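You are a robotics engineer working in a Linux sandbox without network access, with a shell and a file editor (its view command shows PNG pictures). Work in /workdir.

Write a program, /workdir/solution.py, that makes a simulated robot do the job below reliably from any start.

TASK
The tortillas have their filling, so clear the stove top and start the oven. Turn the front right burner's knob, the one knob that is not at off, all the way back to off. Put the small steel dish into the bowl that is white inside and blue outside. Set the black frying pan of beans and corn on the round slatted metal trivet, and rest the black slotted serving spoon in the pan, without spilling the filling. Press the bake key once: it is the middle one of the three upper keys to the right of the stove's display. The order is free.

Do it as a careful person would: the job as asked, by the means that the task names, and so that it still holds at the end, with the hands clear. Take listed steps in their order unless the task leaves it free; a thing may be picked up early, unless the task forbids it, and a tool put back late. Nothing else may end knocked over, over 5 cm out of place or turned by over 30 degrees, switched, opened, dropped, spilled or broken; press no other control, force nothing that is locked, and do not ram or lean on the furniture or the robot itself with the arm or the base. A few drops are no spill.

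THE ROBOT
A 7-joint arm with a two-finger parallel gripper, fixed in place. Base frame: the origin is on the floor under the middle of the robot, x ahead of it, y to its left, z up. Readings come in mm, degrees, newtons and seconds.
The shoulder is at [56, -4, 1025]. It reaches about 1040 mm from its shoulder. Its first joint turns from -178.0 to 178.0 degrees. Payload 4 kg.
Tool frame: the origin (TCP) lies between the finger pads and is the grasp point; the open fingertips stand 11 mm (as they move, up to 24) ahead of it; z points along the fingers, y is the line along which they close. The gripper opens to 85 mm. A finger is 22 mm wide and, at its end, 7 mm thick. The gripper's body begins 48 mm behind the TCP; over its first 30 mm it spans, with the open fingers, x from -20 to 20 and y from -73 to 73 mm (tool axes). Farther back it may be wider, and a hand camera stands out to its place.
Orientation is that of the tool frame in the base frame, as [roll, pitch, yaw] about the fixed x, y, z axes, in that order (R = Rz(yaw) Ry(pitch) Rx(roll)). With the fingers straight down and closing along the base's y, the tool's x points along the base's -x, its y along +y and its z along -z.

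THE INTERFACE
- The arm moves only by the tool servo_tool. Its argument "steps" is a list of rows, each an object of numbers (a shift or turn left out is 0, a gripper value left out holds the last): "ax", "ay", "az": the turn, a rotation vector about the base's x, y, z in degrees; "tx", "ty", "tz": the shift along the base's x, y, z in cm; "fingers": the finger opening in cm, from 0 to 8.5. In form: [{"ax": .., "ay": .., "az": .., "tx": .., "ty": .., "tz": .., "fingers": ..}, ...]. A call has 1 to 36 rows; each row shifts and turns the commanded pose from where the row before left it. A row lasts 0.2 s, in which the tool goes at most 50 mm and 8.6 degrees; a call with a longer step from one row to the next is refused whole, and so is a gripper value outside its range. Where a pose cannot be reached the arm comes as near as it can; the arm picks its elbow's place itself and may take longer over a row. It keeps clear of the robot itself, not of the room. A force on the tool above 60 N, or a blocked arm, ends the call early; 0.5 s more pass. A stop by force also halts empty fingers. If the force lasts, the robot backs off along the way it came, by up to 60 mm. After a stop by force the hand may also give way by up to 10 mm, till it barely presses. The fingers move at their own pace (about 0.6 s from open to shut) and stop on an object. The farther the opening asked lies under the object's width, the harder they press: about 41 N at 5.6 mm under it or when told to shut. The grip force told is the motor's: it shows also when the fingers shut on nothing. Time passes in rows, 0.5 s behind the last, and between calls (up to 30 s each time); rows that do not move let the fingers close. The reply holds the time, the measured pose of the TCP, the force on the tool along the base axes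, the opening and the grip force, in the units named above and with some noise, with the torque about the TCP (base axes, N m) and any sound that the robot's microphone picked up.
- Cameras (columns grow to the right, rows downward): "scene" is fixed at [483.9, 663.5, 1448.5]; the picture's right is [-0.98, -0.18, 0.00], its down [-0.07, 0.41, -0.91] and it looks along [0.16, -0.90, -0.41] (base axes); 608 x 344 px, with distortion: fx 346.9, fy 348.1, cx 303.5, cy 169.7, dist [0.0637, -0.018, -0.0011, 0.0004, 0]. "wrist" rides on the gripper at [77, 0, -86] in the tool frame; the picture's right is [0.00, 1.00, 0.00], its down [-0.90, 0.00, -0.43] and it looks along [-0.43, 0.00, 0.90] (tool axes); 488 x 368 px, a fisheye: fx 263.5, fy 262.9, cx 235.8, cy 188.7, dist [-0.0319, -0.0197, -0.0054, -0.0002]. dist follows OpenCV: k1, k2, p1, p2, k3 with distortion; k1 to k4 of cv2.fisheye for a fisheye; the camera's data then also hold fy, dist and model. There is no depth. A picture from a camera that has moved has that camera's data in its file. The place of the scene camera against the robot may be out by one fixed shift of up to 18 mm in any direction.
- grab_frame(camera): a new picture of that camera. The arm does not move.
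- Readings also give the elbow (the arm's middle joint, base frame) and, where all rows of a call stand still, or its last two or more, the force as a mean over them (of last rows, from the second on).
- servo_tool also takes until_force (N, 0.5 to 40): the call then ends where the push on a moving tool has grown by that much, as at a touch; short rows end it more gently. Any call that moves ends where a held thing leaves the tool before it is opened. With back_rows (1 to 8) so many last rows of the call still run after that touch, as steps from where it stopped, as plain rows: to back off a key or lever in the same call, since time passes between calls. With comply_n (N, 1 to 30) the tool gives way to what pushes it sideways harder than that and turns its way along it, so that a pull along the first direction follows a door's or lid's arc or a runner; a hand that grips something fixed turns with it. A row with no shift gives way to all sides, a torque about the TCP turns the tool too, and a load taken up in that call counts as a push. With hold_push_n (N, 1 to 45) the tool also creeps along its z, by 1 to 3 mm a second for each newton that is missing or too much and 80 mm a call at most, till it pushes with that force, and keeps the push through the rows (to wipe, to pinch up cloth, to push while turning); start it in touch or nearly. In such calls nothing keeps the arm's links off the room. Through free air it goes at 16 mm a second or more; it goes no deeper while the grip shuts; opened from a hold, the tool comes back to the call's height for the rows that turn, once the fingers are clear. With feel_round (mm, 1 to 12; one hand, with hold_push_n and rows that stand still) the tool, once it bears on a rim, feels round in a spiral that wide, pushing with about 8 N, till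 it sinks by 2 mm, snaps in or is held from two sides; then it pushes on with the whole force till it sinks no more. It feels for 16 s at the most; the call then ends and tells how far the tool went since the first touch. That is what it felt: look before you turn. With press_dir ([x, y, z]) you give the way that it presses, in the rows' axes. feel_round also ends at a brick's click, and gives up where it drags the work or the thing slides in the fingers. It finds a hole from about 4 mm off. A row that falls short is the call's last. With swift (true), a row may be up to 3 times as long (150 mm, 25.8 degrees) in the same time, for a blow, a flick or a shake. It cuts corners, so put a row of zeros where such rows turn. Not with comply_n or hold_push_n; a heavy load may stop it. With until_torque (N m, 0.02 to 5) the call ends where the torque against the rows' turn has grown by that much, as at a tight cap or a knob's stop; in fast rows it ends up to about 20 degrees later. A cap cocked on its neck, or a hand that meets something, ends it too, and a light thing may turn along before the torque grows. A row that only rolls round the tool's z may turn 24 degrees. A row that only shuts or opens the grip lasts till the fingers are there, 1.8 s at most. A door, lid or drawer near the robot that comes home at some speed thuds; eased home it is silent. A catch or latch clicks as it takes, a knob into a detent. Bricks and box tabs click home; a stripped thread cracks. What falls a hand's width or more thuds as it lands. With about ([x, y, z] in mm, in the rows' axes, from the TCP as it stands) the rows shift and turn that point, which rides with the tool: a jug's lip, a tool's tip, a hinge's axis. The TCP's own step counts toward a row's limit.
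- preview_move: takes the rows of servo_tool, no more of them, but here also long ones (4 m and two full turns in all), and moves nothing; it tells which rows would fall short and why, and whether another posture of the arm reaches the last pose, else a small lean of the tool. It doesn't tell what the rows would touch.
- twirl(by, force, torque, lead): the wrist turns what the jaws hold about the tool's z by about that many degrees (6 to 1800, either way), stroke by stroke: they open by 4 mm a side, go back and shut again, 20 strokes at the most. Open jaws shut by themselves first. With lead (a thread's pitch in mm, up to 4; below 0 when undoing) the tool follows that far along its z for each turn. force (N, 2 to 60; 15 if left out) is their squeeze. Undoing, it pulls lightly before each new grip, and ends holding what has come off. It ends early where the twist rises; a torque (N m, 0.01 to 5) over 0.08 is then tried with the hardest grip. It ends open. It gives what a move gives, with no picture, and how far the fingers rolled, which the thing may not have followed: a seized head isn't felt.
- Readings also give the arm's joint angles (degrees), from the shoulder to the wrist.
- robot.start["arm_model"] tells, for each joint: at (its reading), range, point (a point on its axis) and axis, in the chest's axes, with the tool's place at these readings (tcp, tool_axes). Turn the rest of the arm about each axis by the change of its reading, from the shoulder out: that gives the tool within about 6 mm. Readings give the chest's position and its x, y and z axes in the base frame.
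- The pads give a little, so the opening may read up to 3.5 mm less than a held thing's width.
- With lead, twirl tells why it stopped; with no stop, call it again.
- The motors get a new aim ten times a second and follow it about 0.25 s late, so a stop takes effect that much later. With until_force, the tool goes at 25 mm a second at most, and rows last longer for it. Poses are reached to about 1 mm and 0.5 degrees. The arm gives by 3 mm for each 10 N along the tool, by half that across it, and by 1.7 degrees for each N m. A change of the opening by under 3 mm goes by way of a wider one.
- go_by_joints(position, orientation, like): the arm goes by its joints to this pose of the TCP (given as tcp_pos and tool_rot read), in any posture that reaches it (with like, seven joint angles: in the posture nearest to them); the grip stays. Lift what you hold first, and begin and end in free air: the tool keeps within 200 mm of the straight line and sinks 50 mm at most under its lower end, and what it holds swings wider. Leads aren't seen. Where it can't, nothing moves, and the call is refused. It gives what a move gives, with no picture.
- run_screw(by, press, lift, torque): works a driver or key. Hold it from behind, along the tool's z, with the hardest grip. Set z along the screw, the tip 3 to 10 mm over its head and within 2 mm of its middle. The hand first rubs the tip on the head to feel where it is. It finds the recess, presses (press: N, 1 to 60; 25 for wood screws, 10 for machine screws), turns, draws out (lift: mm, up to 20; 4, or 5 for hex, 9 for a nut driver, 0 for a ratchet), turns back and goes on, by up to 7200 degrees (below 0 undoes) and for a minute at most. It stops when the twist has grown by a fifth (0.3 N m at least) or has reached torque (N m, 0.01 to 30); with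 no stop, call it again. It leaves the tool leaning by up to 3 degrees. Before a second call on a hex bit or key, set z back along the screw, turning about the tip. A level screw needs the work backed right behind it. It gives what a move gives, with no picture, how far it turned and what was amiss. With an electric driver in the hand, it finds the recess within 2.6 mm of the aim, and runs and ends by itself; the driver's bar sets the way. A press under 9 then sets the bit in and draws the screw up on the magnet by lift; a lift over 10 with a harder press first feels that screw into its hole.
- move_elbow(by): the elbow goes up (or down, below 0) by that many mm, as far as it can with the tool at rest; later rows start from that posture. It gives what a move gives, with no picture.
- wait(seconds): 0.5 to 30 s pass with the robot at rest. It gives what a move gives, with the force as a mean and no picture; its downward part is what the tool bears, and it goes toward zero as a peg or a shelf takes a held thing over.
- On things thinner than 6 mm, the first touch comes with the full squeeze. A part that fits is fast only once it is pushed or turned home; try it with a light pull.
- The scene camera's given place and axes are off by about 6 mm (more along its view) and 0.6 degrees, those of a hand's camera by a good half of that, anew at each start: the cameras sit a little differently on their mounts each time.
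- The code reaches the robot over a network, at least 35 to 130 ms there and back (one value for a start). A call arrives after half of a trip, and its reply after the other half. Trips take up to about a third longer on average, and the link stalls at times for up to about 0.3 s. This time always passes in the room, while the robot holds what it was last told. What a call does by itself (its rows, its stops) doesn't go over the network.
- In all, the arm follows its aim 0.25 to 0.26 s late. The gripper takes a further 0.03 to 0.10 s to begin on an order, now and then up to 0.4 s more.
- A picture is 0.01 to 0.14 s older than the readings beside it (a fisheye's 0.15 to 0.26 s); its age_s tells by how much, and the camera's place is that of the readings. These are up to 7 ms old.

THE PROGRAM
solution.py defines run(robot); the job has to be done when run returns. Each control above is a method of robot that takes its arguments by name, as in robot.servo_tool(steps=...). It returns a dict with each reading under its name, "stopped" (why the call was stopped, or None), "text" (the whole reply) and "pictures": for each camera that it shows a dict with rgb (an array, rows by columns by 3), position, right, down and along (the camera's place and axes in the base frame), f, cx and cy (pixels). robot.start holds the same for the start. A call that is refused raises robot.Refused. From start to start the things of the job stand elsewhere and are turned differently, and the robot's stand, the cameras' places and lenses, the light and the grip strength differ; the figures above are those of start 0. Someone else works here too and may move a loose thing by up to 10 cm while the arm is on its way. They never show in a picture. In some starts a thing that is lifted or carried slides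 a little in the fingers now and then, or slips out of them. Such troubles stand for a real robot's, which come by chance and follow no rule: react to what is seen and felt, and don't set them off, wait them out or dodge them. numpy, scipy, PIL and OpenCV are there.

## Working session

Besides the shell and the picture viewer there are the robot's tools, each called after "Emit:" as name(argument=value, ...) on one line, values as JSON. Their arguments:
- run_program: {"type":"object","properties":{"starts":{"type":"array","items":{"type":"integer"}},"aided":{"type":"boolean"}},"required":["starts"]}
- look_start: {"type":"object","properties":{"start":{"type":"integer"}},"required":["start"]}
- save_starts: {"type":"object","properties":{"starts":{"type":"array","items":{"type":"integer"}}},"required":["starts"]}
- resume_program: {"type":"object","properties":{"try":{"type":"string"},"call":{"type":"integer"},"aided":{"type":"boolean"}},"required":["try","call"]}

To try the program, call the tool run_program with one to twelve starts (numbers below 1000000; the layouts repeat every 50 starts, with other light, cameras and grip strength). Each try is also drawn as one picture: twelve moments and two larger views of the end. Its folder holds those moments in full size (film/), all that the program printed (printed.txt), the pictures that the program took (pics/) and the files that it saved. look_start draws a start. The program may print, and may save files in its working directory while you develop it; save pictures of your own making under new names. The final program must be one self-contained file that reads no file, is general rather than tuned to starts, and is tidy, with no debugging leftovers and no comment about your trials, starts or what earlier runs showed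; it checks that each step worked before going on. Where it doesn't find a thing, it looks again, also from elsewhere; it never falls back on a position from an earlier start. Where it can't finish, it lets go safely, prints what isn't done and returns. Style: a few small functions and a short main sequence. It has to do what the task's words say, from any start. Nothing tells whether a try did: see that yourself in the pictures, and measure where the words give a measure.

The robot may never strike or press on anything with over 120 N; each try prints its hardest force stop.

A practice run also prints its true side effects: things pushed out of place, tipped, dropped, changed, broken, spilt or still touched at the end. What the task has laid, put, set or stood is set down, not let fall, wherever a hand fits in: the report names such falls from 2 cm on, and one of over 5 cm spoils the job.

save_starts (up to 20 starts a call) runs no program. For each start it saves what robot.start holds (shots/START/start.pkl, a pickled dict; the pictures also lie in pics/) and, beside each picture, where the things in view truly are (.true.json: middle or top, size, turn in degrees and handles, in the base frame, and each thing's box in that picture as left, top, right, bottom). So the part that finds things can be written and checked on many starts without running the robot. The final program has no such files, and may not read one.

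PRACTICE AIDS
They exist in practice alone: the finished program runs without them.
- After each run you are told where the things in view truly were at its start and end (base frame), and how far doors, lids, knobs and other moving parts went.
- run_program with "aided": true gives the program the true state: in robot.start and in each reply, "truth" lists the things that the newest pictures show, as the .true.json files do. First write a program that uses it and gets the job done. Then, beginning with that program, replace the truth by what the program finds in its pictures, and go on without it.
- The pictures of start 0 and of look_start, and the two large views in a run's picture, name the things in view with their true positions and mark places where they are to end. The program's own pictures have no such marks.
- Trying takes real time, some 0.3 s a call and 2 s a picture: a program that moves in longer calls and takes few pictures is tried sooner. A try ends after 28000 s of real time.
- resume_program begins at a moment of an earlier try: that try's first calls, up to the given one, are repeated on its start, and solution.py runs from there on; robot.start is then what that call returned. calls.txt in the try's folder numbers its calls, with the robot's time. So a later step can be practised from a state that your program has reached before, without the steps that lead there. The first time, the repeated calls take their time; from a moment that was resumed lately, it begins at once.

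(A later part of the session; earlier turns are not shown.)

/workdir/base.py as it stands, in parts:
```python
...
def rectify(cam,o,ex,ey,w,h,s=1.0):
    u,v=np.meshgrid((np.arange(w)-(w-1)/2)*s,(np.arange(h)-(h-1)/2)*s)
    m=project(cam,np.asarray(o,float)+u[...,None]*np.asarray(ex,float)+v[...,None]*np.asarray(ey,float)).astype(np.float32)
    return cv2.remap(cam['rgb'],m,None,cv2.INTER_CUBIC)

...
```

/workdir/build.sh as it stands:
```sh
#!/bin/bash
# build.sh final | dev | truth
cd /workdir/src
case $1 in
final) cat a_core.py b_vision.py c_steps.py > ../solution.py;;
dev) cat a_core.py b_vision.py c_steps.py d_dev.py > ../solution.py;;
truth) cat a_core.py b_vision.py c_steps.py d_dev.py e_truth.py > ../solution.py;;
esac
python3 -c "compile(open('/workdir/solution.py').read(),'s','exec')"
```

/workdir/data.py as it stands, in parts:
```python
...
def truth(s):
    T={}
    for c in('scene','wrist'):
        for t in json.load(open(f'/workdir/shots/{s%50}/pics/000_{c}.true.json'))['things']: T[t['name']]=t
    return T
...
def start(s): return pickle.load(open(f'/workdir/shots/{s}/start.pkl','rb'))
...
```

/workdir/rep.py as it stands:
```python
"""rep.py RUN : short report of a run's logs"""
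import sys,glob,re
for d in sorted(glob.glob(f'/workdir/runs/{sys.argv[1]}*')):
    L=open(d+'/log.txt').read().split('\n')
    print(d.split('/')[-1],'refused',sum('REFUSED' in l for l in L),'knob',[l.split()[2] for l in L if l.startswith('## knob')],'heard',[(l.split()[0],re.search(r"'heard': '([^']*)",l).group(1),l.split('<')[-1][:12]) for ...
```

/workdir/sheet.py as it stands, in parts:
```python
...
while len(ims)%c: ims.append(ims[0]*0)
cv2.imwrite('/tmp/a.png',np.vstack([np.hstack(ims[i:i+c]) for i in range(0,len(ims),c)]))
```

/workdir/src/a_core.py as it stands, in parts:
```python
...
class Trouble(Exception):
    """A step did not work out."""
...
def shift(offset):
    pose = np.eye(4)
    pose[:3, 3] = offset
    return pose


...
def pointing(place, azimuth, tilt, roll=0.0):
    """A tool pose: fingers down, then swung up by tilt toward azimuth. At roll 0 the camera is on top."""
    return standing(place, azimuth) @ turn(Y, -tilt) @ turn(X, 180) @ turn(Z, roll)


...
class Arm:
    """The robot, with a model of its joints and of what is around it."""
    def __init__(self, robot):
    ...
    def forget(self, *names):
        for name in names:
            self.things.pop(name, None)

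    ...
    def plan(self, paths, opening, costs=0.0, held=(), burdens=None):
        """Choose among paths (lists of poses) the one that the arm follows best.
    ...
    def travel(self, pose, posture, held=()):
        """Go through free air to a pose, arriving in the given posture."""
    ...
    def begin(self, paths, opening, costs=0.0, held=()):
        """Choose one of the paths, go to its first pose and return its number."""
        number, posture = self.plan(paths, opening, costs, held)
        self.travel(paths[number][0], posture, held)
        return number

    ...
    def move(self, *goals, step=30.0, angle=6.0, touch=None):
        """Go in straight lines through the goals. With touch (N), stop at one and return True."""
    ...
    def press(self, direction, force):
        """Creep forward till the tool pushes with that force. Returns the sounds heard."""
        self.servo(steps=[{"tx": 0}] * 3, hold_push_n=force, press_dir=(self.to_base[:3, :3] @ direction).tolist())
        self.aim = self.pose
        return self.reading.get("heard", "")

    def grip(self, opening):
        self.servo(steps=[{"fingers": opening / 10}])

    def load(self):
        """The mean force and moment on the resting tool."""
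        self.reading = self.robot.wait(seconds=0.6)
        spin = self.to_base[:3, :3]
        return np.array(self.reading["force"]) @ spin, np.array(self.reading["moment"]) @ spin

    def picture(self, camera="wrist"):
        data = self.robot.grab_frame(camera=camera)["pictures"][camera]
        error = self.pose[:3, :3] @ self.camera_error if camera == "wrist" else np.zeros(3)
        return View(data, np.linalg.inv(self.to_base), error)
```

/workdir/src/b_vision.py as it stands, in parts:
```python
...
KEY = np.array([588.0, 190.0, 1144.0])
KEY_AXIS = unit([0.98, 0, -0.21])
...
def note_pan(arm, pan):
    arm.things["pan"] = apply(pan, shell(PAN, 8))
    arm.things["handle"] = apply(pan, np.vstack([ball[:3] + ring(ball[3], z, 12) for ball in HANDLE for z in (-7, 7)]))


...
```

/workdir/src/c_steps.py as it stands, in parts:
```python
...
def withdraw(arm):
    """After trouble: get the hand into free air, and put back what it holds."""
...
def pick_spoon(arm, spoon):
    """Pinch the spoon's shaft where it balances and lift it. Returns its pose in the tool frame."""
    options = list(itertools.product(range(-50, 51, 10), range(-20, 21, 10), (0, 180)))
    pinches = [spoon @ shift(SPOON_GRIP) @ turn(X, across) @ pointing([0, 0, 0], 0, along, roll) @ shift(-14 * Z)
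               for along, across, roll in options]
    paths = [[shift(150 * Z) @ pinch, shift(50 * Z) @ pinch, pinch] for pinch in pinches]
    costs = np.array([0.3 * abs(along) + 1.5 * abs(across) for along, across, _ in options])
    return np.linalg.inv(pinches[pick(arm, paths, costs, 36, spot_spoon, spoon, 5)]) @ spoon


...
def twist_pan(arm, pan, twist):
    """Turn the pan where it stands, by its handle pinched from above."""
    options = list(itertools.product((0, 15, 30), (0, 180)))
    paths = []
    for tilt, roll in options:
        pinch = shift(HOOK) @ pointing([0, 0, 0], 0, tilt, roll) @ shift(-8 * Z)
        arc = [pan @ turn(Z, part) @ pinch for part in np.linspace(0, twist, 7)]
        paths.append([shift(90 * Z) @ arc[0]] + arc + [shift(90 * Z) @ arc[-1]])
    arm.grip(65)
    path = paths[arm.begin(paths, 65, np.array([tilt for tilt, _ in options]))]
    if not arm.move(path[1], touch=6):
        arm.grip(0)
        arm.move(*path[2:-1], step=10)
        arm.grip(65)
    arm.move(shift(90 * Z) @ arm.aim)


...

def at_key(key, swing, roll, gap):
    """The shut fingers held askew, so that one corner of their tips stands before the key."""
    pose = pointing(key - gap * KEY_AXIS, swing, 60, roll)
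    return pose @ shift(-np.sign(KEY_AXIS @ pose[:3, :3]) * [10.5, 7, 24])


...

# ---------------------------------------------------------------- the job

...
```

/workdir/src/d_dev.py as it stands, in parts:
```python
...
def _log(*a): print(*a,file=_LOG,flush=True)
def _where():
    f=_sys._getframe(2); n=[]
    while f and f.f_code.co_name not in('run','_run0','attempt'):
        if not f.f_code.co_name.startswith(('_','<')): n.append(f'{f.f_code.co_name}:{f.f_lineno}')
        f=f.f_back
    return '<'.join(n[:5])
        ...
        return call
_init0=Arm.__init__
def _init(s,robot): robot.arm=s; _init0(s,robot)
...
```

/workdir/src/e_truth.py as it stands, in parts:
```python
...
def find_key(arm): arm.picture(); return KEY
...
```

```bash
cd /workdir && python3 - <<'E'
import re
p='src/c_steps.py'; s=open(p).read()
s=s.replace('''range(-50, 51, 10), range(-20, 21, 10), (0, 180)))
    pinches = [spoon''','''range(-50, 51, 10), range(-40, 41, 8), (0, 180)))
    pinches = [spoon''')
s=s.replace('''paths = [[shift(150 * Z) @ pinch, shift(50 * Z) @ pinch, pinch] for pinch in pinches]''','''paths = [[shift(70 * Z) @ pinch @ shift(-70 * Z), pinch @ shift(-50 * Z), pinch] for pinch in pinches]''')
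s=s.replace('''    arm.grip(65)
    path = paths[arm.begin(paths, 65, np.array([tilt for tilt, _ in options]))]
''','''    arm.grip(65)
    arm.forget("handle")
    number, posture = arm.plan(paths, 65, np.array([tilt for tilt, _ in options]))
    note_pan(arm, pan)
    path = paths[number]
    arm.travel(path[0], posture)
''')
open(p,'w').write(s)
p='src/a_core.py'; s=open(p).read()
s=s.replace('''steps=[{"tx": 0}] * 3, hold_push_n''','''steps=[{"tx": 0}] * 9, hold_push_n''')
open(p,'w').write(s)
p='src/d_dev.py'; s=open(p).read()
s=s.replace("_init0=Arm.__init__","""def _tinit(s,*a): Exception.__init__(s,*a); _log('## TROUBLE',*a,_where())
Trouble.__init__=_tinit
_init0=Arm.__init__""")
open(p,'w').write(s)
E
./build.sh truth
```

```text
(no output)
```

Emit:
run_program(starts=[23,30,13,25], aided=true)

```text
start 23: the program ran to its end; ended at 321 s after 200 calls; force stops 0; side effects: none; picture: runs/023_start23/film.png
truly, at the start (base frame, mm): front right burner knob middle [400.0, -54.0, 838.0], turned to 90.0 degrees (shut 0.0, open 180.0); small steel dish middle [928.0, -225.0, 924.0], turned -2.0 degrees; frying pan middle [496.0, -213.0, 999.0], turned -135.0 degrees; trivet middle [144.0, -359.0, 924.0], turned 84.0 degrees; black slotted spoon middle [294.0, -527.0, 930.0], turned -135.0 degrees; bake key middle [952.0, -336.0, 1144.0], slid to -0.0 (shut 0.0, open 2.0); back right burner knob middle [456.0, 2.0, 838.0], turned to 0.0 degrees (shut 0.0, open 180.0); right grate middle [649.0, -220.0, 927.0], turned -135.0 degrees; purple knitted towel middle [389.0, 1.0, 695.0]
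truly, at the end (base frame, mm): front right burner knob middle [400.0, -54.0, 838.0], turned to 4.3 degrees (shut 0.0, open 180.0); frying pan middle [104.0, -437.0, 986.0], turned -120.0 degrees; black slotted spoon middle [136.0, -268.0, 980.0], turned -81.0 degrees; bake key middle [952.0, -336.0, 1144.0], slid to -0.0 (shut 0.0, open 2.0); broil key middle [934.0, -354.0, 1145.0], slid to -0.0 (shut 0.0, open 2.0); off key middle [944.0, -334.0, 1115.0], slid to -0.0 (shut 0.0, open 2.0); up arrow key middle [969.0, -318.0, 1143.0], slid to -0.0 (shut 0.0, open 2.0); key lock key middle [927.0, -351.0, 1116.0], slid to -0.0 (shut 0.0, open 2.0); down arrow key middle [962.0, -316.0, 1114.0], slid to -0.0 (shut 0.0, open 2.0); oven light key middle [1041.0, -246.0, 1145.0], slid to -0.0 (shut 0.0, open 2.0); keep warm key middle [1036.0, -243.0, 1115.0], slid to -0.0 (shut 0.0, open 2.0); timer key middle [1058.0, -229.0, 1144.0], slid to -0.0 (shut 0.0, open 2.0); clock key middle [1053.0, -225.0, 1114.0], slid to -0.0 (shut 0.0, open 2.0); back right burner cap middle [732.0, -303.0, 930.0], turned -135.0 degrees; right grate middle [649.0, -220.0, 927.0], turned -135.0 degrees; back tortilla middle [973.0, 6.0, 952.0]
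truly, parts that move: front right burner knob turns from 0 (shut) to 180 (open) degrees: 90 at the start, 3.8 to 90 on the way, 4.3 at the end; bake key slides from 0 (shut) to 2 (open) mm: -0 at the start, -0 to 1.5 on the way, -0 at the end; back right burner knob turns from 0 (shut) to 180 (open) degrees: 0 at the start, 0 to 0 on the way, 0 at the end; top drawer slides from 0 (shut) to 475 (open) mm: 0 at the start, 0 to 0 on the way, 0 at the end; back left burner knob turns from 0 (shut) to 180 (open) degrees: 0 at the start, 0 to 0 on the way, 0 at the end; oven door turns from 0 (shut) to 88 (open) degrees: -0 at the start, -0 to -0 on the way, -0 at the end; second drawer slides from 0 (shut) to 475 (open) mm: 0 at the start, 0 to 0 on the way, 0 at the end; blender power key slides from 0 (shut) to 2 (open) mm: -0 at the start, -0 to -0 on the way, -0 at the end
pan off [0.1 0.9 0. ]
All done.

start 30: the program ran to its end; ended at 376 s after 214 calls; force stops 0; side effects: none; picture: runs/023_start30/film.png
truly, at the start (base frame, mm): front right burner knob middle [321.0, 145.0, 838.0], turned to 90.0 degrees (shut 0.0, open 180.0); small steel dish middle [699.0, 400.0, 924.0], turned -11.0 degrees; leftover bowl top [350.0, -701.0, 923.0], turned -148.0 degrees; frying pan middle [501.0, 100.0, 999.0], turned -90.0 degrees; trivet middle [341.0, -145.0, 924.0], turned -38.0 degrees; black slotted spoon middle [580.0, -265.0, 930.0], turned -90.0 degrees; bake key middle [910.0, 335.0, 1144.0], slid to -0.0 (shut 0.0, open 2.0)
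truly, at the end (base frame, mm): front right burner knob middle [321.0, 145.0, 838.0], turned to 2.8 degrees (shut 0.0, open 180.0); frying pan middle [360.0, -230.0, 986.0], turned -80.0 degrees; black slotted spoon middle [275.0, -81.0, 980.0], turned -40.0 degrees; bake key middle [910.0, 335.0, 1144.0], slid to -0.0 (shut 0.0, open 2.0); broil key middle [911.0, 310.0, 1145.0], slid to -0.0 (shut 0.0, open 2.0); up arrow key middle [910.0, 360.0, 1143.0], slid to -0.0 (shut 0.0, open 2.0); off key middle [904.0, 331.0, 1115.0], slid to -0.0 (shut 0.0, open 2.0); down arrow key middle [904.0, 356.0, 1114.0], slid to -0.0 (shut 0.0, open 2.0); key lock key middle [904.0, 307.0, 1116.0], slid to -0.0 (shut 0.0, open 2.0); oven light key middle [911.0, 462.0, 1145.0], slid to -0.0 (shut 0.0, open 2.0); keep warm key middle [904.0, 461.0, 1115.0], slid to -0.0 (shut 0.0, open 2.0); timer key middle [910.0, 486.0, 1144.0], slid to -0.0 (shut 0.0, open 2.0); clock key middle [904.0, 485.0, 1114.0], slid to -0.0 (shut 0.0, open 2.0); back right burner cap middle [732.0, 203.0, 930.0], turned -90.0 degrees; right grate middle [615.0, 203.0, 927.0], turned -90.0 degrees; back tortilla middle [684.0, 592.0, 952.0]
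truly, parts that move: front right burner knob turns from 0 (shut) to 180 (open) degrees: 90 at the start, 2.7 to 90 on the way, 2.8 at the end; bake key slides from 0 (shut) to 2 (open) mm: -0 at the start, -0 to 1.5 on the way, -0 at the end; back right burner knob turns from 0 (shut) to 180 (open) degrees: 0 at the start, 0 to 0 on the way, 0 at the end; back left burner knob turns from 0 (shut) to 180 (open) degrees: 0 at the start, 0 to 0 on the way, 0 at the end; top drawer slides from 0 (shut) to 475 (open) mm: 0 at the start, 0 to 0 on the way, 0 at the end; oven door turns from 0 (shut) to 88 (open) degrees: -0 at the start, -0 to -0 on the way, -0 at the end; second drawer slides from 0 (shut) to 475 (open) mm: 0 at the start, 0 to 0 on the way, 0 at the end; toaster lever slides from 0 (shut) to 58 (open) mm: -0 at the start, -0 to -0 on the way, -0 at the end
pan off [-1.2  1.1  0. ]
All done.

start 13: the program ran to its end; ended at 314 s after 196 calls; force stops 0; side effects: none; picture: runs/023_start13/film.png
truly, at the start (base frame, mm): front right burner knob middle [372.0, 82.0, 838.0], turned to 90.0 degrees (shut 0.0, open 180.0); small steel dish middle [559.0, 604.0, 924.0], turned -45.0 degrees; frying pan middle [531.0, 178.0, 999.0], turned -45.0 degrees; trivet middle [561.0, -54.0, 924.0], turned 63.0 degrees; black slotted spoon middle [826.0, -162.0, 930.0], turned -100.0 degrees; bake key middle [654.0, 633.0, 1144.0], slid to -0.0 (shut 0.0, open 2.0); back right burner knob middle [316.0, 138.0, 838.0], turned to 0.0 degrees (shut 0.0, open 180.0); top drawer middle [734.0, -101.0, 778.0], slid to 0.0 (shut 0.0, open 475.0)
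truly, at the end (base frame, mm): front right burner knob middle [372.0, 82.0, 838.0], turned to 0.1 degrees (shut 0.0, open 180.0); frying pan middle [602.0, -132.0, 986.0], turned -65.0 degrees; black slotted spoon middle [493.0, 8.0, 980.0], turned -41.0 degrees; bake key middle [654.0, 633.0, 1144.0], slid to -0.0 (shut 0.0, open 2.0); broil key middle [672.0, 615.0, 1145.0], slid to -0.0 (shut 0.0, open 2.0); up arrow key middle [636.0, 651.0, 1143.0], slid to -0.0 (shut 0.0, open 2.0); off key middle [652.0, 626.0, 1115.0], slid to -0.0 (shut 0.0, open 2.0); down arrow key middle [634.0, 644.0, 1114.0], slid to -0.0 (shut 0.0, open 2.0); key lock key middle [669.0, 609.0, 1116.0], slid to -0.0 (shut 0.0, open 2.0); oven light key middle [564.0, 723.0, 1145.0], slid to -0.0 (shut 0.0, open 2.0); keep warm key middle [561.0, 718.0, 1115.0], slid to -0.0 (shut 0.0, open 2.0); timer key middle [547.0, 740.0, 1144.0], slid to -0.0 (shut 0.0, open 2.0); clock key middle [544.0, 734.0, 1114.0], slid to -0.0 (shut 0.0, open 2.0); back right burner cap middle [622.0, 414.0, 930.0], turned -45.0 degrees; right grate middle [538.0, 331.0, 927.0], turned -45.0 degrees; back tortilla middle [313.0, 655.0, 952.0]
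truly, parts that move: front right burner knob turns from 0 (shut) to 180 (open) degrees: 90 at the start, 0.1 to 90 on the way, 0.1 at the end; bake key slides from 0 (shut) to 2 (open) mm: -0 at the start, -0 to 1.5 on the way, -0 at the end; back right burner knob turns from 0 (shut) to 180 (open) degrees: 0 at the start, 0 to 0 on the way, 0 at the end; top drawer slides from 0 (shut) to 475 (open) mm: 0 at the start, 0 to 0 on the way, 0 at the end; back left burner knob turns from 0 (shut) to 180 (open) degrees: 0 at the start, 0 to 0 on the way, 0 at the end; oven door turns from 0 (shut) to 88 (open) degrees: -0 at the start, -0 to -0 on the way, -0 at the end; second drawer slides from 0 (shut) to 475 (open) mm: 0 at the start, 0 to 0 on the way, 0 at the end; blender power key slides from 0 (shut) to 2 (open) mm: -0 at the start, -0 to -0 on the way, -0 at the end
pan off [0.1 0.3 0. ]
All done.

start 25: the program ran to its end; ended at 399 s after 244 calls; force stops 0; side effects: none; picture: runs/023_start25/film.png
truly, at the start (base frame, mm): front right burner knob middle [421.0, 45.0, 838.0], turned to 90.0 degrees (shut 0.0, open 180.0); small steel dish middle [806.0, 297.0, 924.0], turned -122.0 degrees; frying pan middle [601.0, 0.0, 999.0], turned -90.0 degrees; trivet middle [406.0, -169.0, 924.0], turned 14.0 degrees; black slotted spoon middle [650.0, -564.0, 930.0], turned -106.0 degrees; bake key middle [1010.0, 235.0, 1144.0], slid to -0.0 (shut 0.0, open 2.0)
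truly, at the end (base frame, mm): front right burner knob middle [421.0, 45.0, 838.0], turned to 4.4 degrees (shut 0.0, open 180.0); small steel dish middle [419.0, -760.0, 935.0], turned -141.0 degrees; frying pan middle [411.0, -256.0, 986.0], turned -90.0 degrees; black slotted spoon middle [353.0, -96.0, 980.0], turned -52.0 degrees; bake key middle [1010.0, 235.0, 1144.0], slid to -0.0 (shut 0.0, open 2.0); off key middle [1004.0, 231.0, 1115.0], slid to -0.0 (shut 0.0, open 2.0); broil key middle [1011.0, 210.0, 1145.0], slid to -0.0 (shut 0.0, open 2.0); up arrow key middle [1010.0, 260.0, 1143.0], slid to -0.0 (shut 0.0, open 2.0); down arrow key middle [1004.0, 256.0, 1114.0], slid to -0.0 (shut 0.0, open 2.0); key lock key middle [1004.0, 207.0, 1116.0], slid to -0.0 (shut 0.0, open 2.0); oven light key middle [1011.0, 362.0, 1145.0], slid to -0.0 (shut 0.0, open 2.0); keep warm key middle [1004.0, 361.0, 1115.0], slid to -0.0 (shut 0.0, open 2.0); timer key middle [1010.0, 386.0, 1144.0], slid to -0.0 (shut 0.0, open 2.0); clock key middle [1004.0, 385.0, 1114.0], slid to -0.0 (shut 0.0, open 2.0); back right burner cap middle [832.0, 103.0, 930.0], turned -90.0 degrees; right grate middle [715.0, 103.0, 927.0], turned -90.0 degrees
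truly, parts that move: front right burner knob turns from 0 (shut) to 180 (open) degrees: 90 at the start, 2.6 to 90 on the way, 4.4 at the end; bake key slides from 0 (shut) to 2 (open) mm: -0 at the start, -0 to -0 on the way, -0 at the end; back right burner knob turns from 0 (shut) to 180 (open) degrees: 0 at the start, 0 to 0 on the way, 0 at the end; back left burner knob turns from 0 (shut) to 180 (open) degrees: 0 at the start, 0 to 0 on the way, 0 at the end; top drawer slides from 0 (shut) to 475 (open) mm: 0 at the start, 0 to 0 on the way, 0 at the end; oven door turns from 0 (shut) to 88 (open) degrees: -0 at the start, -0 to -0 on the way, -0 at the end; second drawer slides from 0 (shut) to 475 (open) mm: 0 at the start, 0 to 0 on the way, 0 at the end; narrow cupboard drawer slides from 0 (shut) to 475 (open) mm: 0 at the start, 0 to 0 on the way, 0 at the end
pan off [0.6 1.3 0. ]
press_bake_key: the key did not click
press_bake_key: the key did not click
press_bake_key: the key did not click
press_bake_key: the key did not click
Not done: press_bake_key
```

```bash
cd /workdir && grep -n "press" runs/023_start25/log.txt | head -12 | cut -c1-290; grep -n "press:" runs/023_start{23,30,13}/log.txt | cut -c1-250;  python3 rep.py 023; grep "turn_knob" runs/023_start25/log.txt | cut -c1-200 | tail -22
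```

```text
235:201 go_by t348 [  48.7 -214.1 1159.8] e F [0.  0.3 0.2] M [0.0, -0.02, 0.03] w 84.6 0.0 q [ -34    3   -6   86   -7   70 -110]   go_by_joints:345<travel:338<begin:355<press_bake_key:809
236:202 go_by t350 [ 187.3 -172.1 1167.2] e F [ 0.1  0.8 -0.7] M [0.01, 0.02, 0.0] w 85.1 0.1 q [-18  12  -1  79  -8  58 -78]   go_by_joints:345<travel:338<begin:355<press_bake_key:809
237:203 go_by t353 [ 314.1  -79.7 1171.4] e F [-0.2  0.7  0.1] M [-0.02, 0.02, -0.02] w 85.1 0.0 q [ -6  22  -1  70  -6  47 -49]   go_by_joints:345<travel:338<begin:355<press_bake_key:809
238:204 go_by t355 [ 408.7   55.7 1170.8] e F [-0.5  0.6  1.1] M [-0.01, 0.02, -0.02] w 85.1 0.0 q [  5  32  -2  62  -5  35 -18]   go_by_joints:345<travel:338<begin:355<press_bake_key:809
239:205 go_by t357 [ 453.2  188.7 1169.6] e F [-0.5 -0.6  0. ] M [-0.03, -0.01, 0.0] w 85.1 0.1 q [15 39  0 56 -6 25  7]   go_by_joints:345<travel:338<begin:355<press_bake_key:809
240:206 servo t358 [ 453.2  188.6 1169.7] e F [ 0.1 -0.8  0.2] M [0.01, 0.0, -0.04] w 50.2 0.0 q [15 39  0 56 -6 25  7]   servo:360<grip:392<press_bake_key:811
241:207 servo t359 [ 516.5  188.5 1156.5] e F [-0.9 -0.2  0. ] M [0.01, -0.01, 0.01] w 50.2 0.1 q [13 51 -1 35 -7 34  8]   servo:360<move:375<press_bake_key:812
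242:208 PIC 50 wrist picture:401<find_key:901<press_bake_key:813
243:209 servo t361 [ 516.5  188.5 1156.5] e F [ 1.1 -0.6  0.7] M [-0.01, 0.01, 0.0] w 0.0 20.9 q [13 51 -1 35 -7 34  8]   servo:360<grip:392<press_bake_key:814
244:210 servo t362 [ 551.9  188.  1148.9] e F [0.7 0.6 0.2] M [-0.02, 0.0, -0.03] w 0.0 20.5 q [13 62  0 13 -7 45  7]   servo:360<move:375<press_bake_key:815
245:211 PIC 51 wrist picture:401<press_bake_key:816
246:212 servo t364 [ 558.8  188.5 1146.6] e F [0.9 0.1 0.1] M [-0.02, 0.03, 0.01] w 0.0 20.5 q [13 67  1  1 -7 52  7]  {'out of reach, approached as far as the arm can': 'row 4 (row 4: joint 4 at its end (1 is at the shoulder); short by 0.0 mm and 0.0 degrees)'} servo:360<press:387<press_b
runs/023_start23/log.txt:232:198 servo t318 [ 564.6  187.7 1146.4] e F [-5.9 -1.8  0.5] M [0.04, 0.04, 0.01] w 0.0 18.6 q [-18  57  -2  24  15  40 -15]  {'heard': 'click'} servo:360<press:387<press_bake_key:818
runs/023_start30/log.txt:246:212 servo t374 [ 564.6  187.4 1146.6] e F [-6.1 -1.4  0.6] M [-0.04, 0.0, -0.03] w 0.0 22.6 q [ 22  48  -5  44  17  29 -15]  {'heard': 'click'} servo:360<press:387<press_bake_key:818
runs/023_start13/log.txt:225:194 servo t311 [ 564.1  190.1 1144.7] e F [-5.9 -1.5  0.3] M [0.01, -0.01, 0.03] w 0.0 16.8 q [ 40  42   2  56 -43  32  50]  {'heard': 'click'} servo:360<press:387<press_bake_key:818
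023_start13 refused 0 knob ['90.0', '12.4', '0.1'] heard [('194', 'click', 'press_bake_k')]
023_start23 refused 0 knob ['90.0', '4.3'] heard [('198', 'click', 'press_bake_k')]
023_start25 refused 0 knob ['90.0', '4.4'] heard []
023_start30 refused 5 knob ['90.0', '2.8'] heard [('212', 'click', 'press_bake_k')]
1 go_by t4 [ -51.3 -180.4 1238.1] e F [ 0.3 -0.5  0. ] M [-0.05, 0.01, -0.01] w 85.3 0.0 q [ -29    8   -8   63    3  112 -115]   go_by_joints:345<travel:338<begin:355<turn_knob_off:577
2 go_by t6 [ -34.  -166.  1196.8] e F [-0.5  0.   0.9] M [0.02, 0.0, 0.02] w 85.3 0.0 q [-32   9 -18  69   6 106 -78]   go_by_joints:345<travel:338<begin:355<turn_knob_off:577
3 go_by t9 [ -22.2 -147.  1159. ] e F [-0.5 -0.3 -0.1] M [0.0, 0.0, -0.01] w 85.3 0.1 q [-38  11 -32  75   9 100 -41]   go_by_joints:345<travel:338<begin:355<turn_knob_off:577
4 go_by t11 [ -14.8 -124.  1124.9] e F [-0.7  0.9 -0.4] M [0.01, -0.01, -0.01] w 85.3 0.1 q [-44  13 -45  82  13  94  -5]   go_by_joints:345<travel:338<begin:355<turn_knob_off:577
5 go_by t14 [ -11.9  -97.4 1095.4] e F [-0.8 -0.2  0.5] M [0.01, 0.0, 0.03] w 85.3 0.1 q [-52  16 -61  88  17  89  31]   go_by_joints:345<travel:338<begin:355<turn_knob_off:577
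6 go_by t17 [ -13.6  -67.7 1072.9] e F [ 0.1 -0.1  0.6] M [0.02, 0.03, 0.01] w 85.3 0.0 q [-57  18 -74  94  20  83  69]   go_by_joints:345<travel:338<begin:355<turn_knob_off:577
7 go_by t20 [ -19.2  -35.  1056.7] e F [ 0.6 -0.3 -0.2] M [-0.01, 0.01, -0.03] w 85.3 0.1 q [-63  20 -86 100  24  77 106]   go_by_joints:345<travel:338<begin:355<turn_knob_off:577
8 go_by t22 [ -28.7    0.  1048.5] e F [ 0.1 -1.2  0.1] M [-0.02, 0.03, -0.03] w 85.3 0.0 q [-67  23 -99 106  28  73 140]   go_by_joints:345<travel:338<begin:355<turn_knob_off:577
9 servo t24 [-35.4   0.7 918.6] e F [0.5 0.  0.7] M [0.03, -0.02, 0.01] w 85.3 0.0 q [-50  28 -79 124  41  50 128]   servo:360<move:375<turn_knob_off:581
10 servo t25 [-35.2   1.  917.9] e F [0.3 0.3 0.2] M [-0.01, -0.01, -0.01] w 55.8 0.1 q [-50  27 -79 124  41  50 128]   servo:360<grip:392<turn_knob_off:582
11 PIC 0 wrist picture:401<find_knob:900<turn_knob_off:583
12 servo t26 [-35.3   1.  917.9] e F [-0.3  0.1  0.6] M [0.03, -0.01, 0.02] w 0.2 21.1 q [-50  28 -79 124  41  50 128]   servo:360<grip:392<push_knob:557<turn_knob_off:587
13 servo t27 [-16.7 -21.5 873.2] e F [-1.1 -0.3 -0.5] M [0.0, -0.02, 0.0] w 0.2 21.0 q [-45  33 -68 126  50  45 124]   servo:360<move:375<push_knob:558<turn_knob_off:587
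14 servo t29 [-20.3 -19.1 847.9] e F [-1.1 -2.6  1.1] M [0.02, 0.0, -0.01] w 0.2 21.4 q [-40  34 -63 128  56  41 118]   servo:360<move:375<push_knob:559<turn_knob_off:587
15 servo t30 [-28.5 -20.  899.2] e F [-0.1 -0.6 -1. ] M [-0.02, 0.02, 0.0] w 0.2 21.7 q [-50  30 -75 125  45  47 128]   servo:360<move:375<push_knob:560<turn_knob_off:587
16 servo t31 [-35.9  -0.6 919.7] e F [-0.4  0.3 -0.5] M [-0.01, 0.02, 0.01] w 0.2 20.7 q [-51  27 -79 124  40  50 128]   servo:360<move:375<turn_knob_off:581
17 servo t32 [-35.7  -0.6 919.5] e F [ 0.4  0.8 -1.1] M [0.0, 0.0, 0.0] w 57.0 0.0 q [-51  27 -79 124  40  50 128]   servo:360<grip:392<turn_knob_off:582
18 PIC 1 wrist picture:401<find_knob:900<turn_knob_off:583
19 servo t34 [ -28.3    0.  1048.2] e F [ 0.2 -0.6 -0.7] M [0.01, 0.0, -0.02] w 57.0 0.1 q [-67  23 -99 106  28  72 141]   servo:360<move:375<withdraw:537<turn_knob_off:585
```

```bash
cd /workdir && python3 - <<'E'
p='src/c_steps.py'; s=open(p).read()
a=s.index('def at_key'); b=s.index('# ---------------------------------------------------------------- the job')
s=s[:a]+'''def at_key(key, gap, swing, tilt, roll):
    """The shut fingers held askew, so that one corner of their tips stands before the key."""
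    pose = pointing(key - gap * KEY_AXIS, swing, tilt, roll)
    return pose @ shift(-np.sign(KEY_AXIS @ pose[:3, :3]) * [10.5, 7, 24])


def press_bake_key(arm):
    if arm.key_touched:
        raise Trouble("the key may have been pressed, and is not pressed again")
    options = list(itertools.product((18, -18, 26, -26), (60, 68), (0, 180)))
    paths = [[at_key(KEY, gap, *slant) for gap in (110, 12, -15)] for slant in options]
    slant = options[arm.begin(paths, 0, np.array([abs(swing) + tilt + roll / 10 for swing, tilt, roll in options]))]
    arm.way_out = [at_key(KEY, 110, *slant)]
    arm.grip(50)
    arm.move(at_key(KEY, 45, *slant))
    key = find_key(arm)
    arm.grip(0)
    arm.move(at_key(key, 9, *slant))
    arm.key_touched = True
    heard = arm.press(KEY_AXIS, 6)
    arm.move(at_key(key, 25, *slant))
    withdraw(arm)
    if "click" not in heard:
        arm.key_touched = False
        raise Trouble("the key did not click")


'''+s[b:]
open(p,'w').write(s)
import cv2,numpy as np,data
ims=[cv2.resize(data.start(s)['pictures']['wrist']['rgb'][...,::-1],(366,276),interpolation=cv2.INTER_AREA) for s in (0,2,3,5,6,9,13,15,16,23,25,26,30,32,36,37)]
cv2.imwrite('/tmp/a.png',np.vstack([np.hstack(ims[i:i+4]) for i in range(0,16,4)]))
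print({k:v for k,v in data.start(0)['pictures']['wrist'].items() if k!='rgb'})
E
```

```text
{'position': array([ 217.2, -234.2, 1363.4]), 'right': array([ 8.e-04,  1.e+00, -2.e-03]), 'down': array([9.013e-01, 1.000e-04, 4.332e-01]), 'along': array([ 0.4332, -0.0022, -0.9013]), 'f': 263.5, 'cx': 235.8, 'cy': 188.7, 'fy': 262.9, 'dist': array([-0.0319, -0.0197, -0.0054, -0.0002]), 'model': 'fisheye', 'age_s': 0.154}
```

View /tmp/a.png

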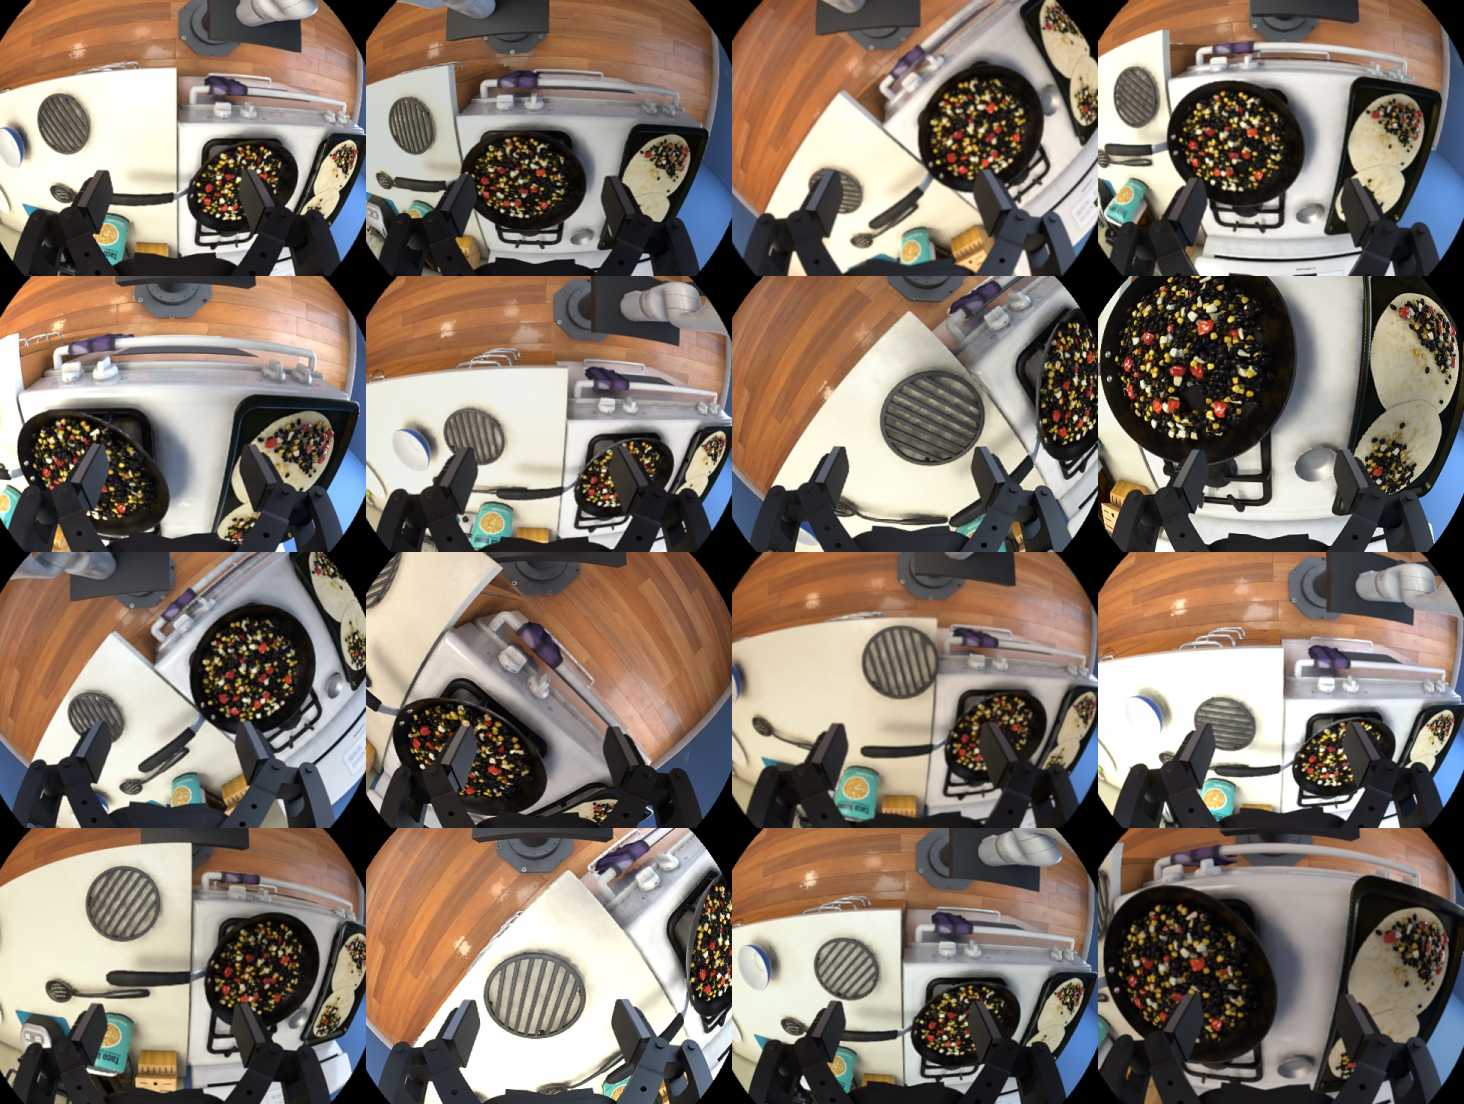

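```bash
cd /workdir && cat > pix.py <<'E'
"""labelled pictures from the runs"""
import pickle,glob,numpy as np,cv2
def pics(*runs):
    for r in runs:
        for d in sorted(glob.glob(f'/workdir/runs/{r}*')):
            try: P=pickle.load(open(d+'/pics.pkl','rb'))
            except Exception: continue
            for i,p in enumerate(P): p['id']=f"{d.split('/')[-1].replace('_start','s')}.{i}"; yield p
def toK(p,x): B=np.linalg.inv(p['to_base']); return B[:3,:3]@np.array(x,float)+B[:3,3]
def sheet(ims,c,f='/tmp/a.png'):
    ims=list(ims)
    while len(ims)%c: ims.append(ims[0]*0)
    cv2.imwrite(f,np.vstack([np.hstack(ims[i:i+c]) for i in range(0,len(ims),c)])[...,::-1])
def lab(im,t): im=np.ascontiguousarray(im); cv2.putText(im,t,(3,11),0,0.38,(255,0,0)); return im
E
cat > /tmp/t.py <<'E'
from pix import *; import base
out=[]
for name,key,size in (('small steel dish','dish_into',140),('leftover bowl','find_bowl',220)):
  seen={}
  for p in pics('022','016'):
    if p['cam']!='wrist' or not p['truth'] or name not in p['truth'] or key not in p['where']: continue
    t=p['truth'][name]; c=np.array(t.get('centre',t.get('top')),float); K=toK(p,c)
    if 'dish' in name and (K[1]<0 or K[2]>940 or 'find_bowl' in p['where']): continue
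    r=p['id'].split('.')[0]; seen.setdefault(r,[]).append((p,c))
  for r,L in seen.items():
    for p,c in ([L[1],L[-1]] if 'dish' in name else [L[1],L[-1]]):
        c=c.copy(); c[2]=935 if 'dish' in name else 982
        B=p['to_base']; out.append(lab(base.rectify(p['data'],c,-B[:3,1],-B[:3,0],230,230,size/230),p['id']))
sheet(out,6)
E
PYTHONPATH=. python3 /tmp/t.py
```

```text
Traceback (most recent call last):
  File "/tmp/t.py", line 1, in <module>
    from pix import *; import base
    ^^^^^^^^^^^^^^^^^
  File "/workdir/pix.py", line 2, in <module>
    import pickle,glob,numpy as np,cv2
ModuleNotFoundError: No module named 'cv2'
```

View /tmp/a.png

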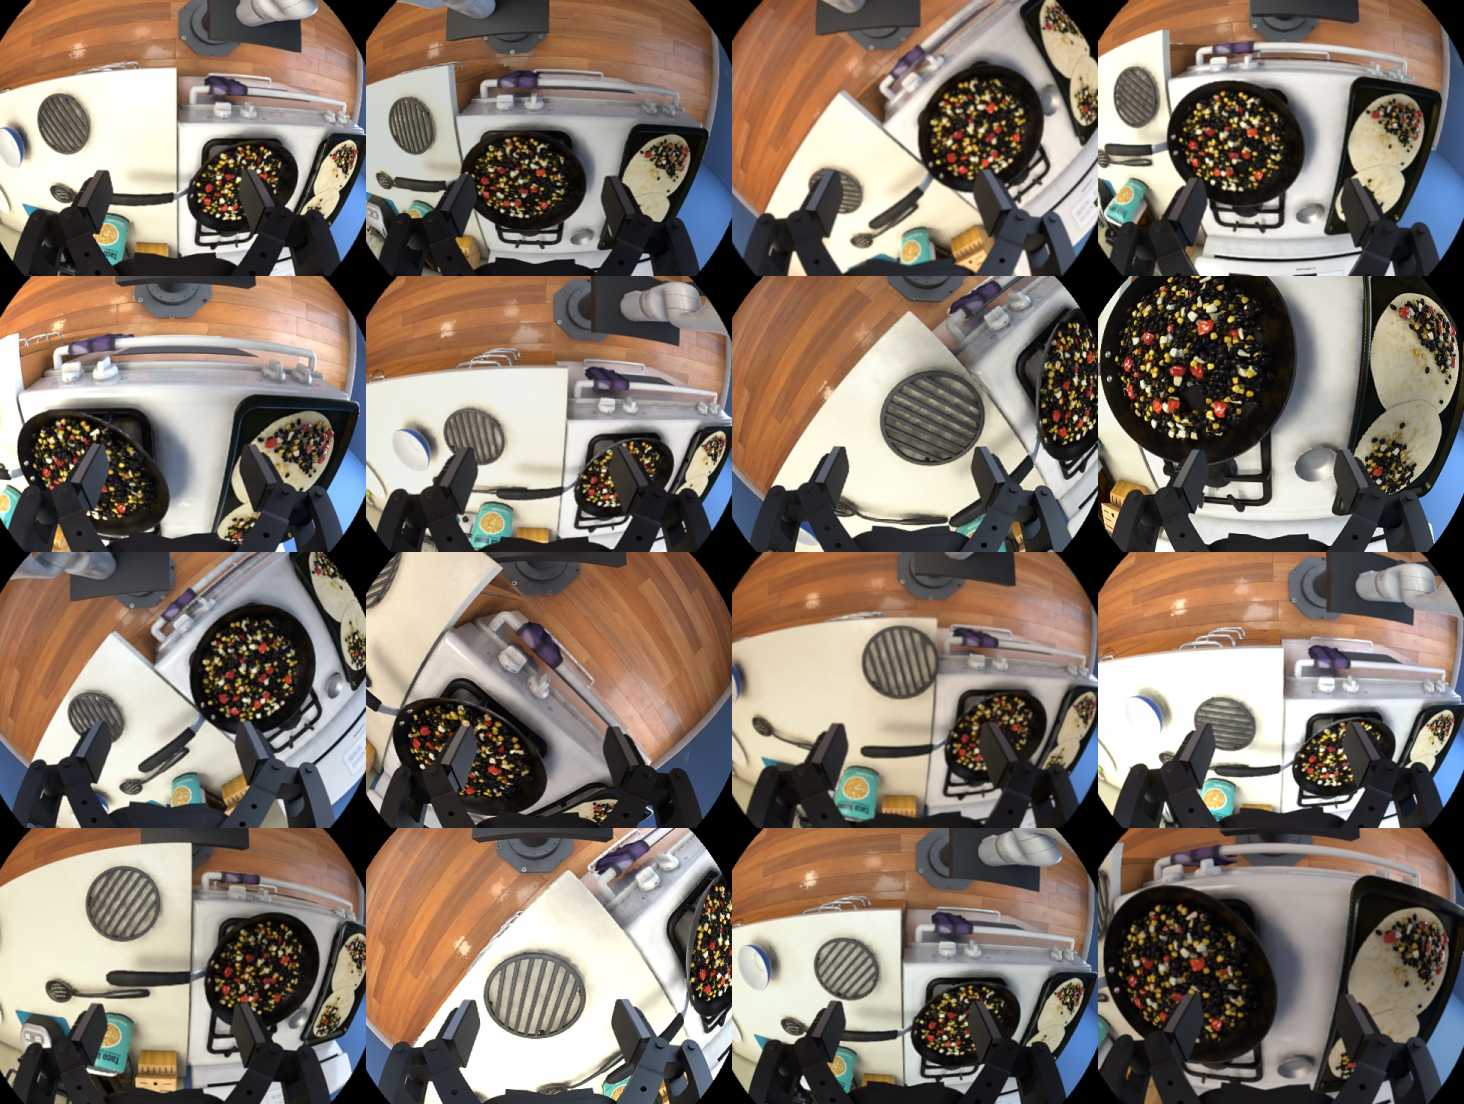

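```bash
cd /workdir && cp /tmp/t.py t.py && python3 t.py && echo ok
```

```text
ok
```

View /tmp/a.png

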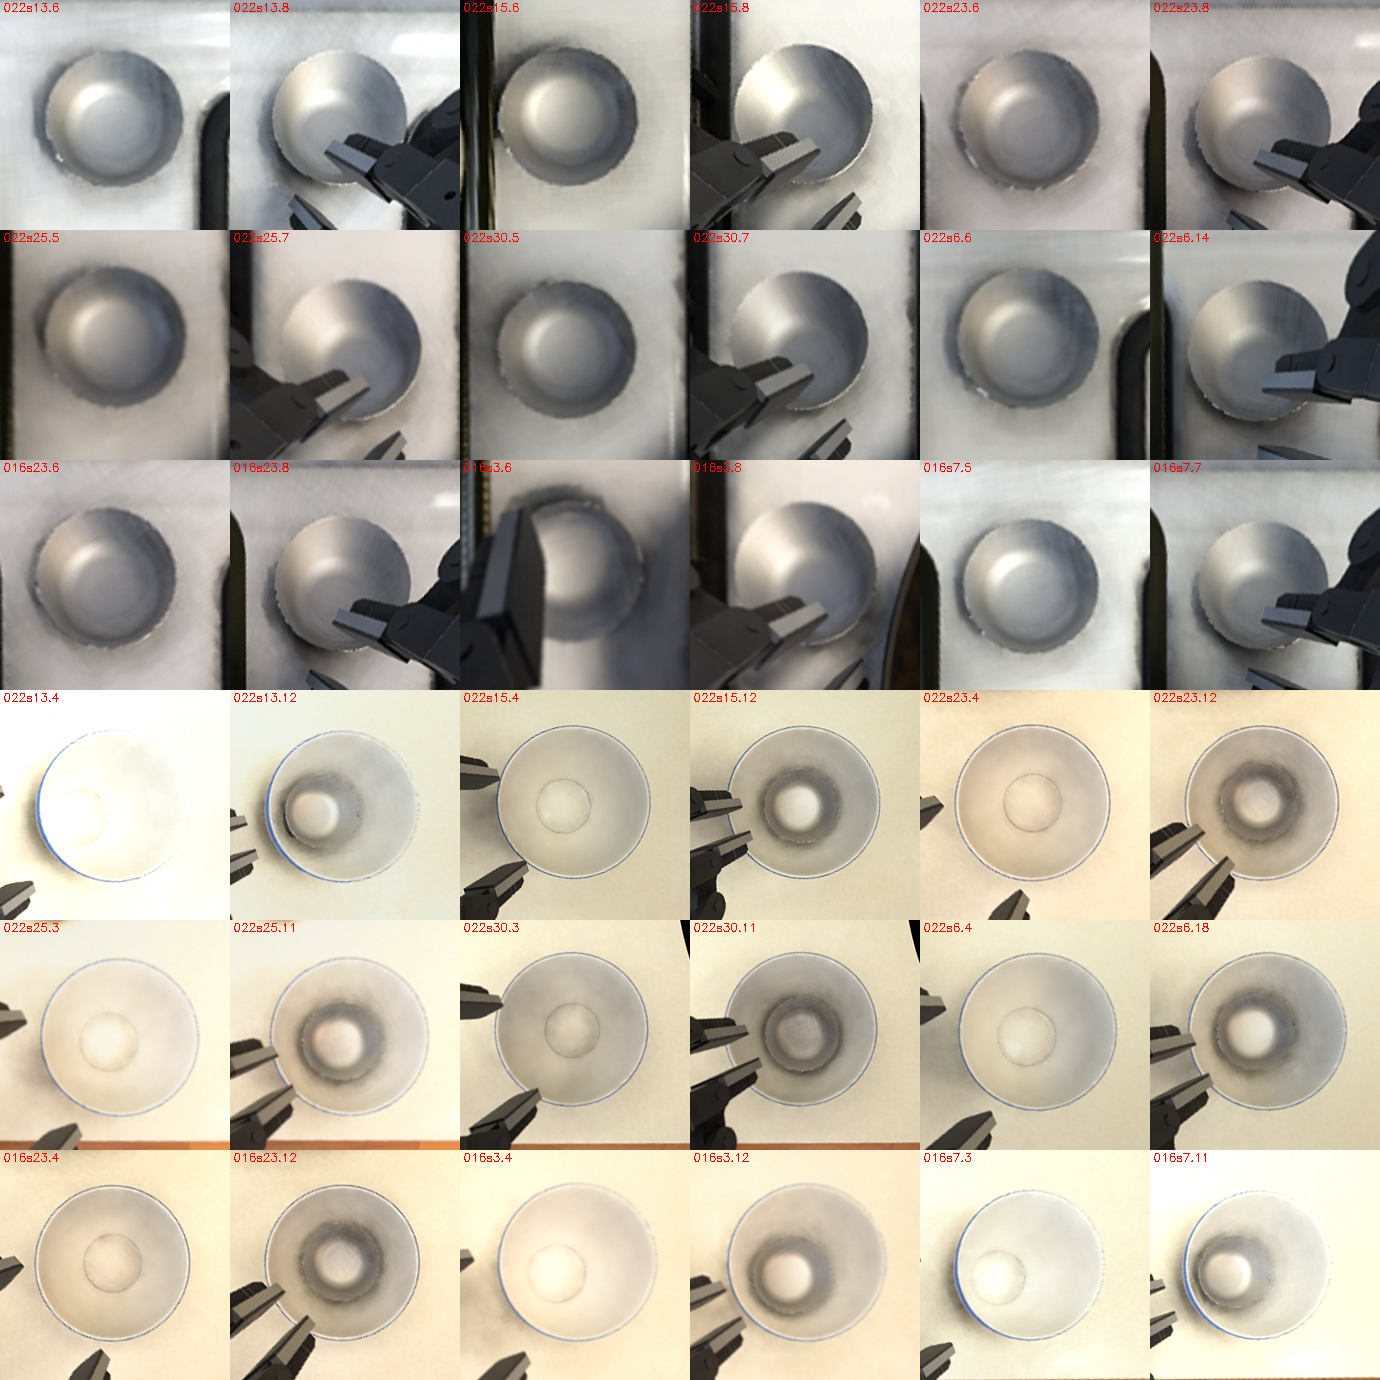

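```bash
cd /workdir && cat > t.py <<'E'
from pix import *; import base, data, collections
c=collections.Counter()
for s in range(40):
    for n,t in data.truth(s).items():
        if any(k in n for k in('bowl','dish','trivet','spoon','pan','plate')): c[n,tuple(t.get('size',()))]+=1
print(c)
out=[]
P=list(pics('022'))
for r in ('022s13','022s25','022s6'):
    K=[p for p in P if p['id'].startswith(r+'.') and 'find_knob' in p['where']]
    for p in (K[0],K[1]): out.append(lab(p['data']['rgb'].copy(),p['id']+' %.1f'%p['known']['front right burner knob']['now']))
    p=[p for p in P if p['id'].startswith(r+'.') and 'find_key' in p['where']][0]; out.append(lab(p['data']['rgb'].copy(),p['id']))
sheet(out,3)
E
python3 t.py
```

```text
Counter({('small steel dish', (86.0, 84.0, 23.0)): 40, ('frying pan', (514.0, 312.0, 106.0)): 40, ('trivet', (180.0, 180.0, 18.0)): 40, ('black slotted spoon', (346.0, 82.0, 32.0)): 40, ('leftover bowl', (54.0, 54.0)): 23})
```

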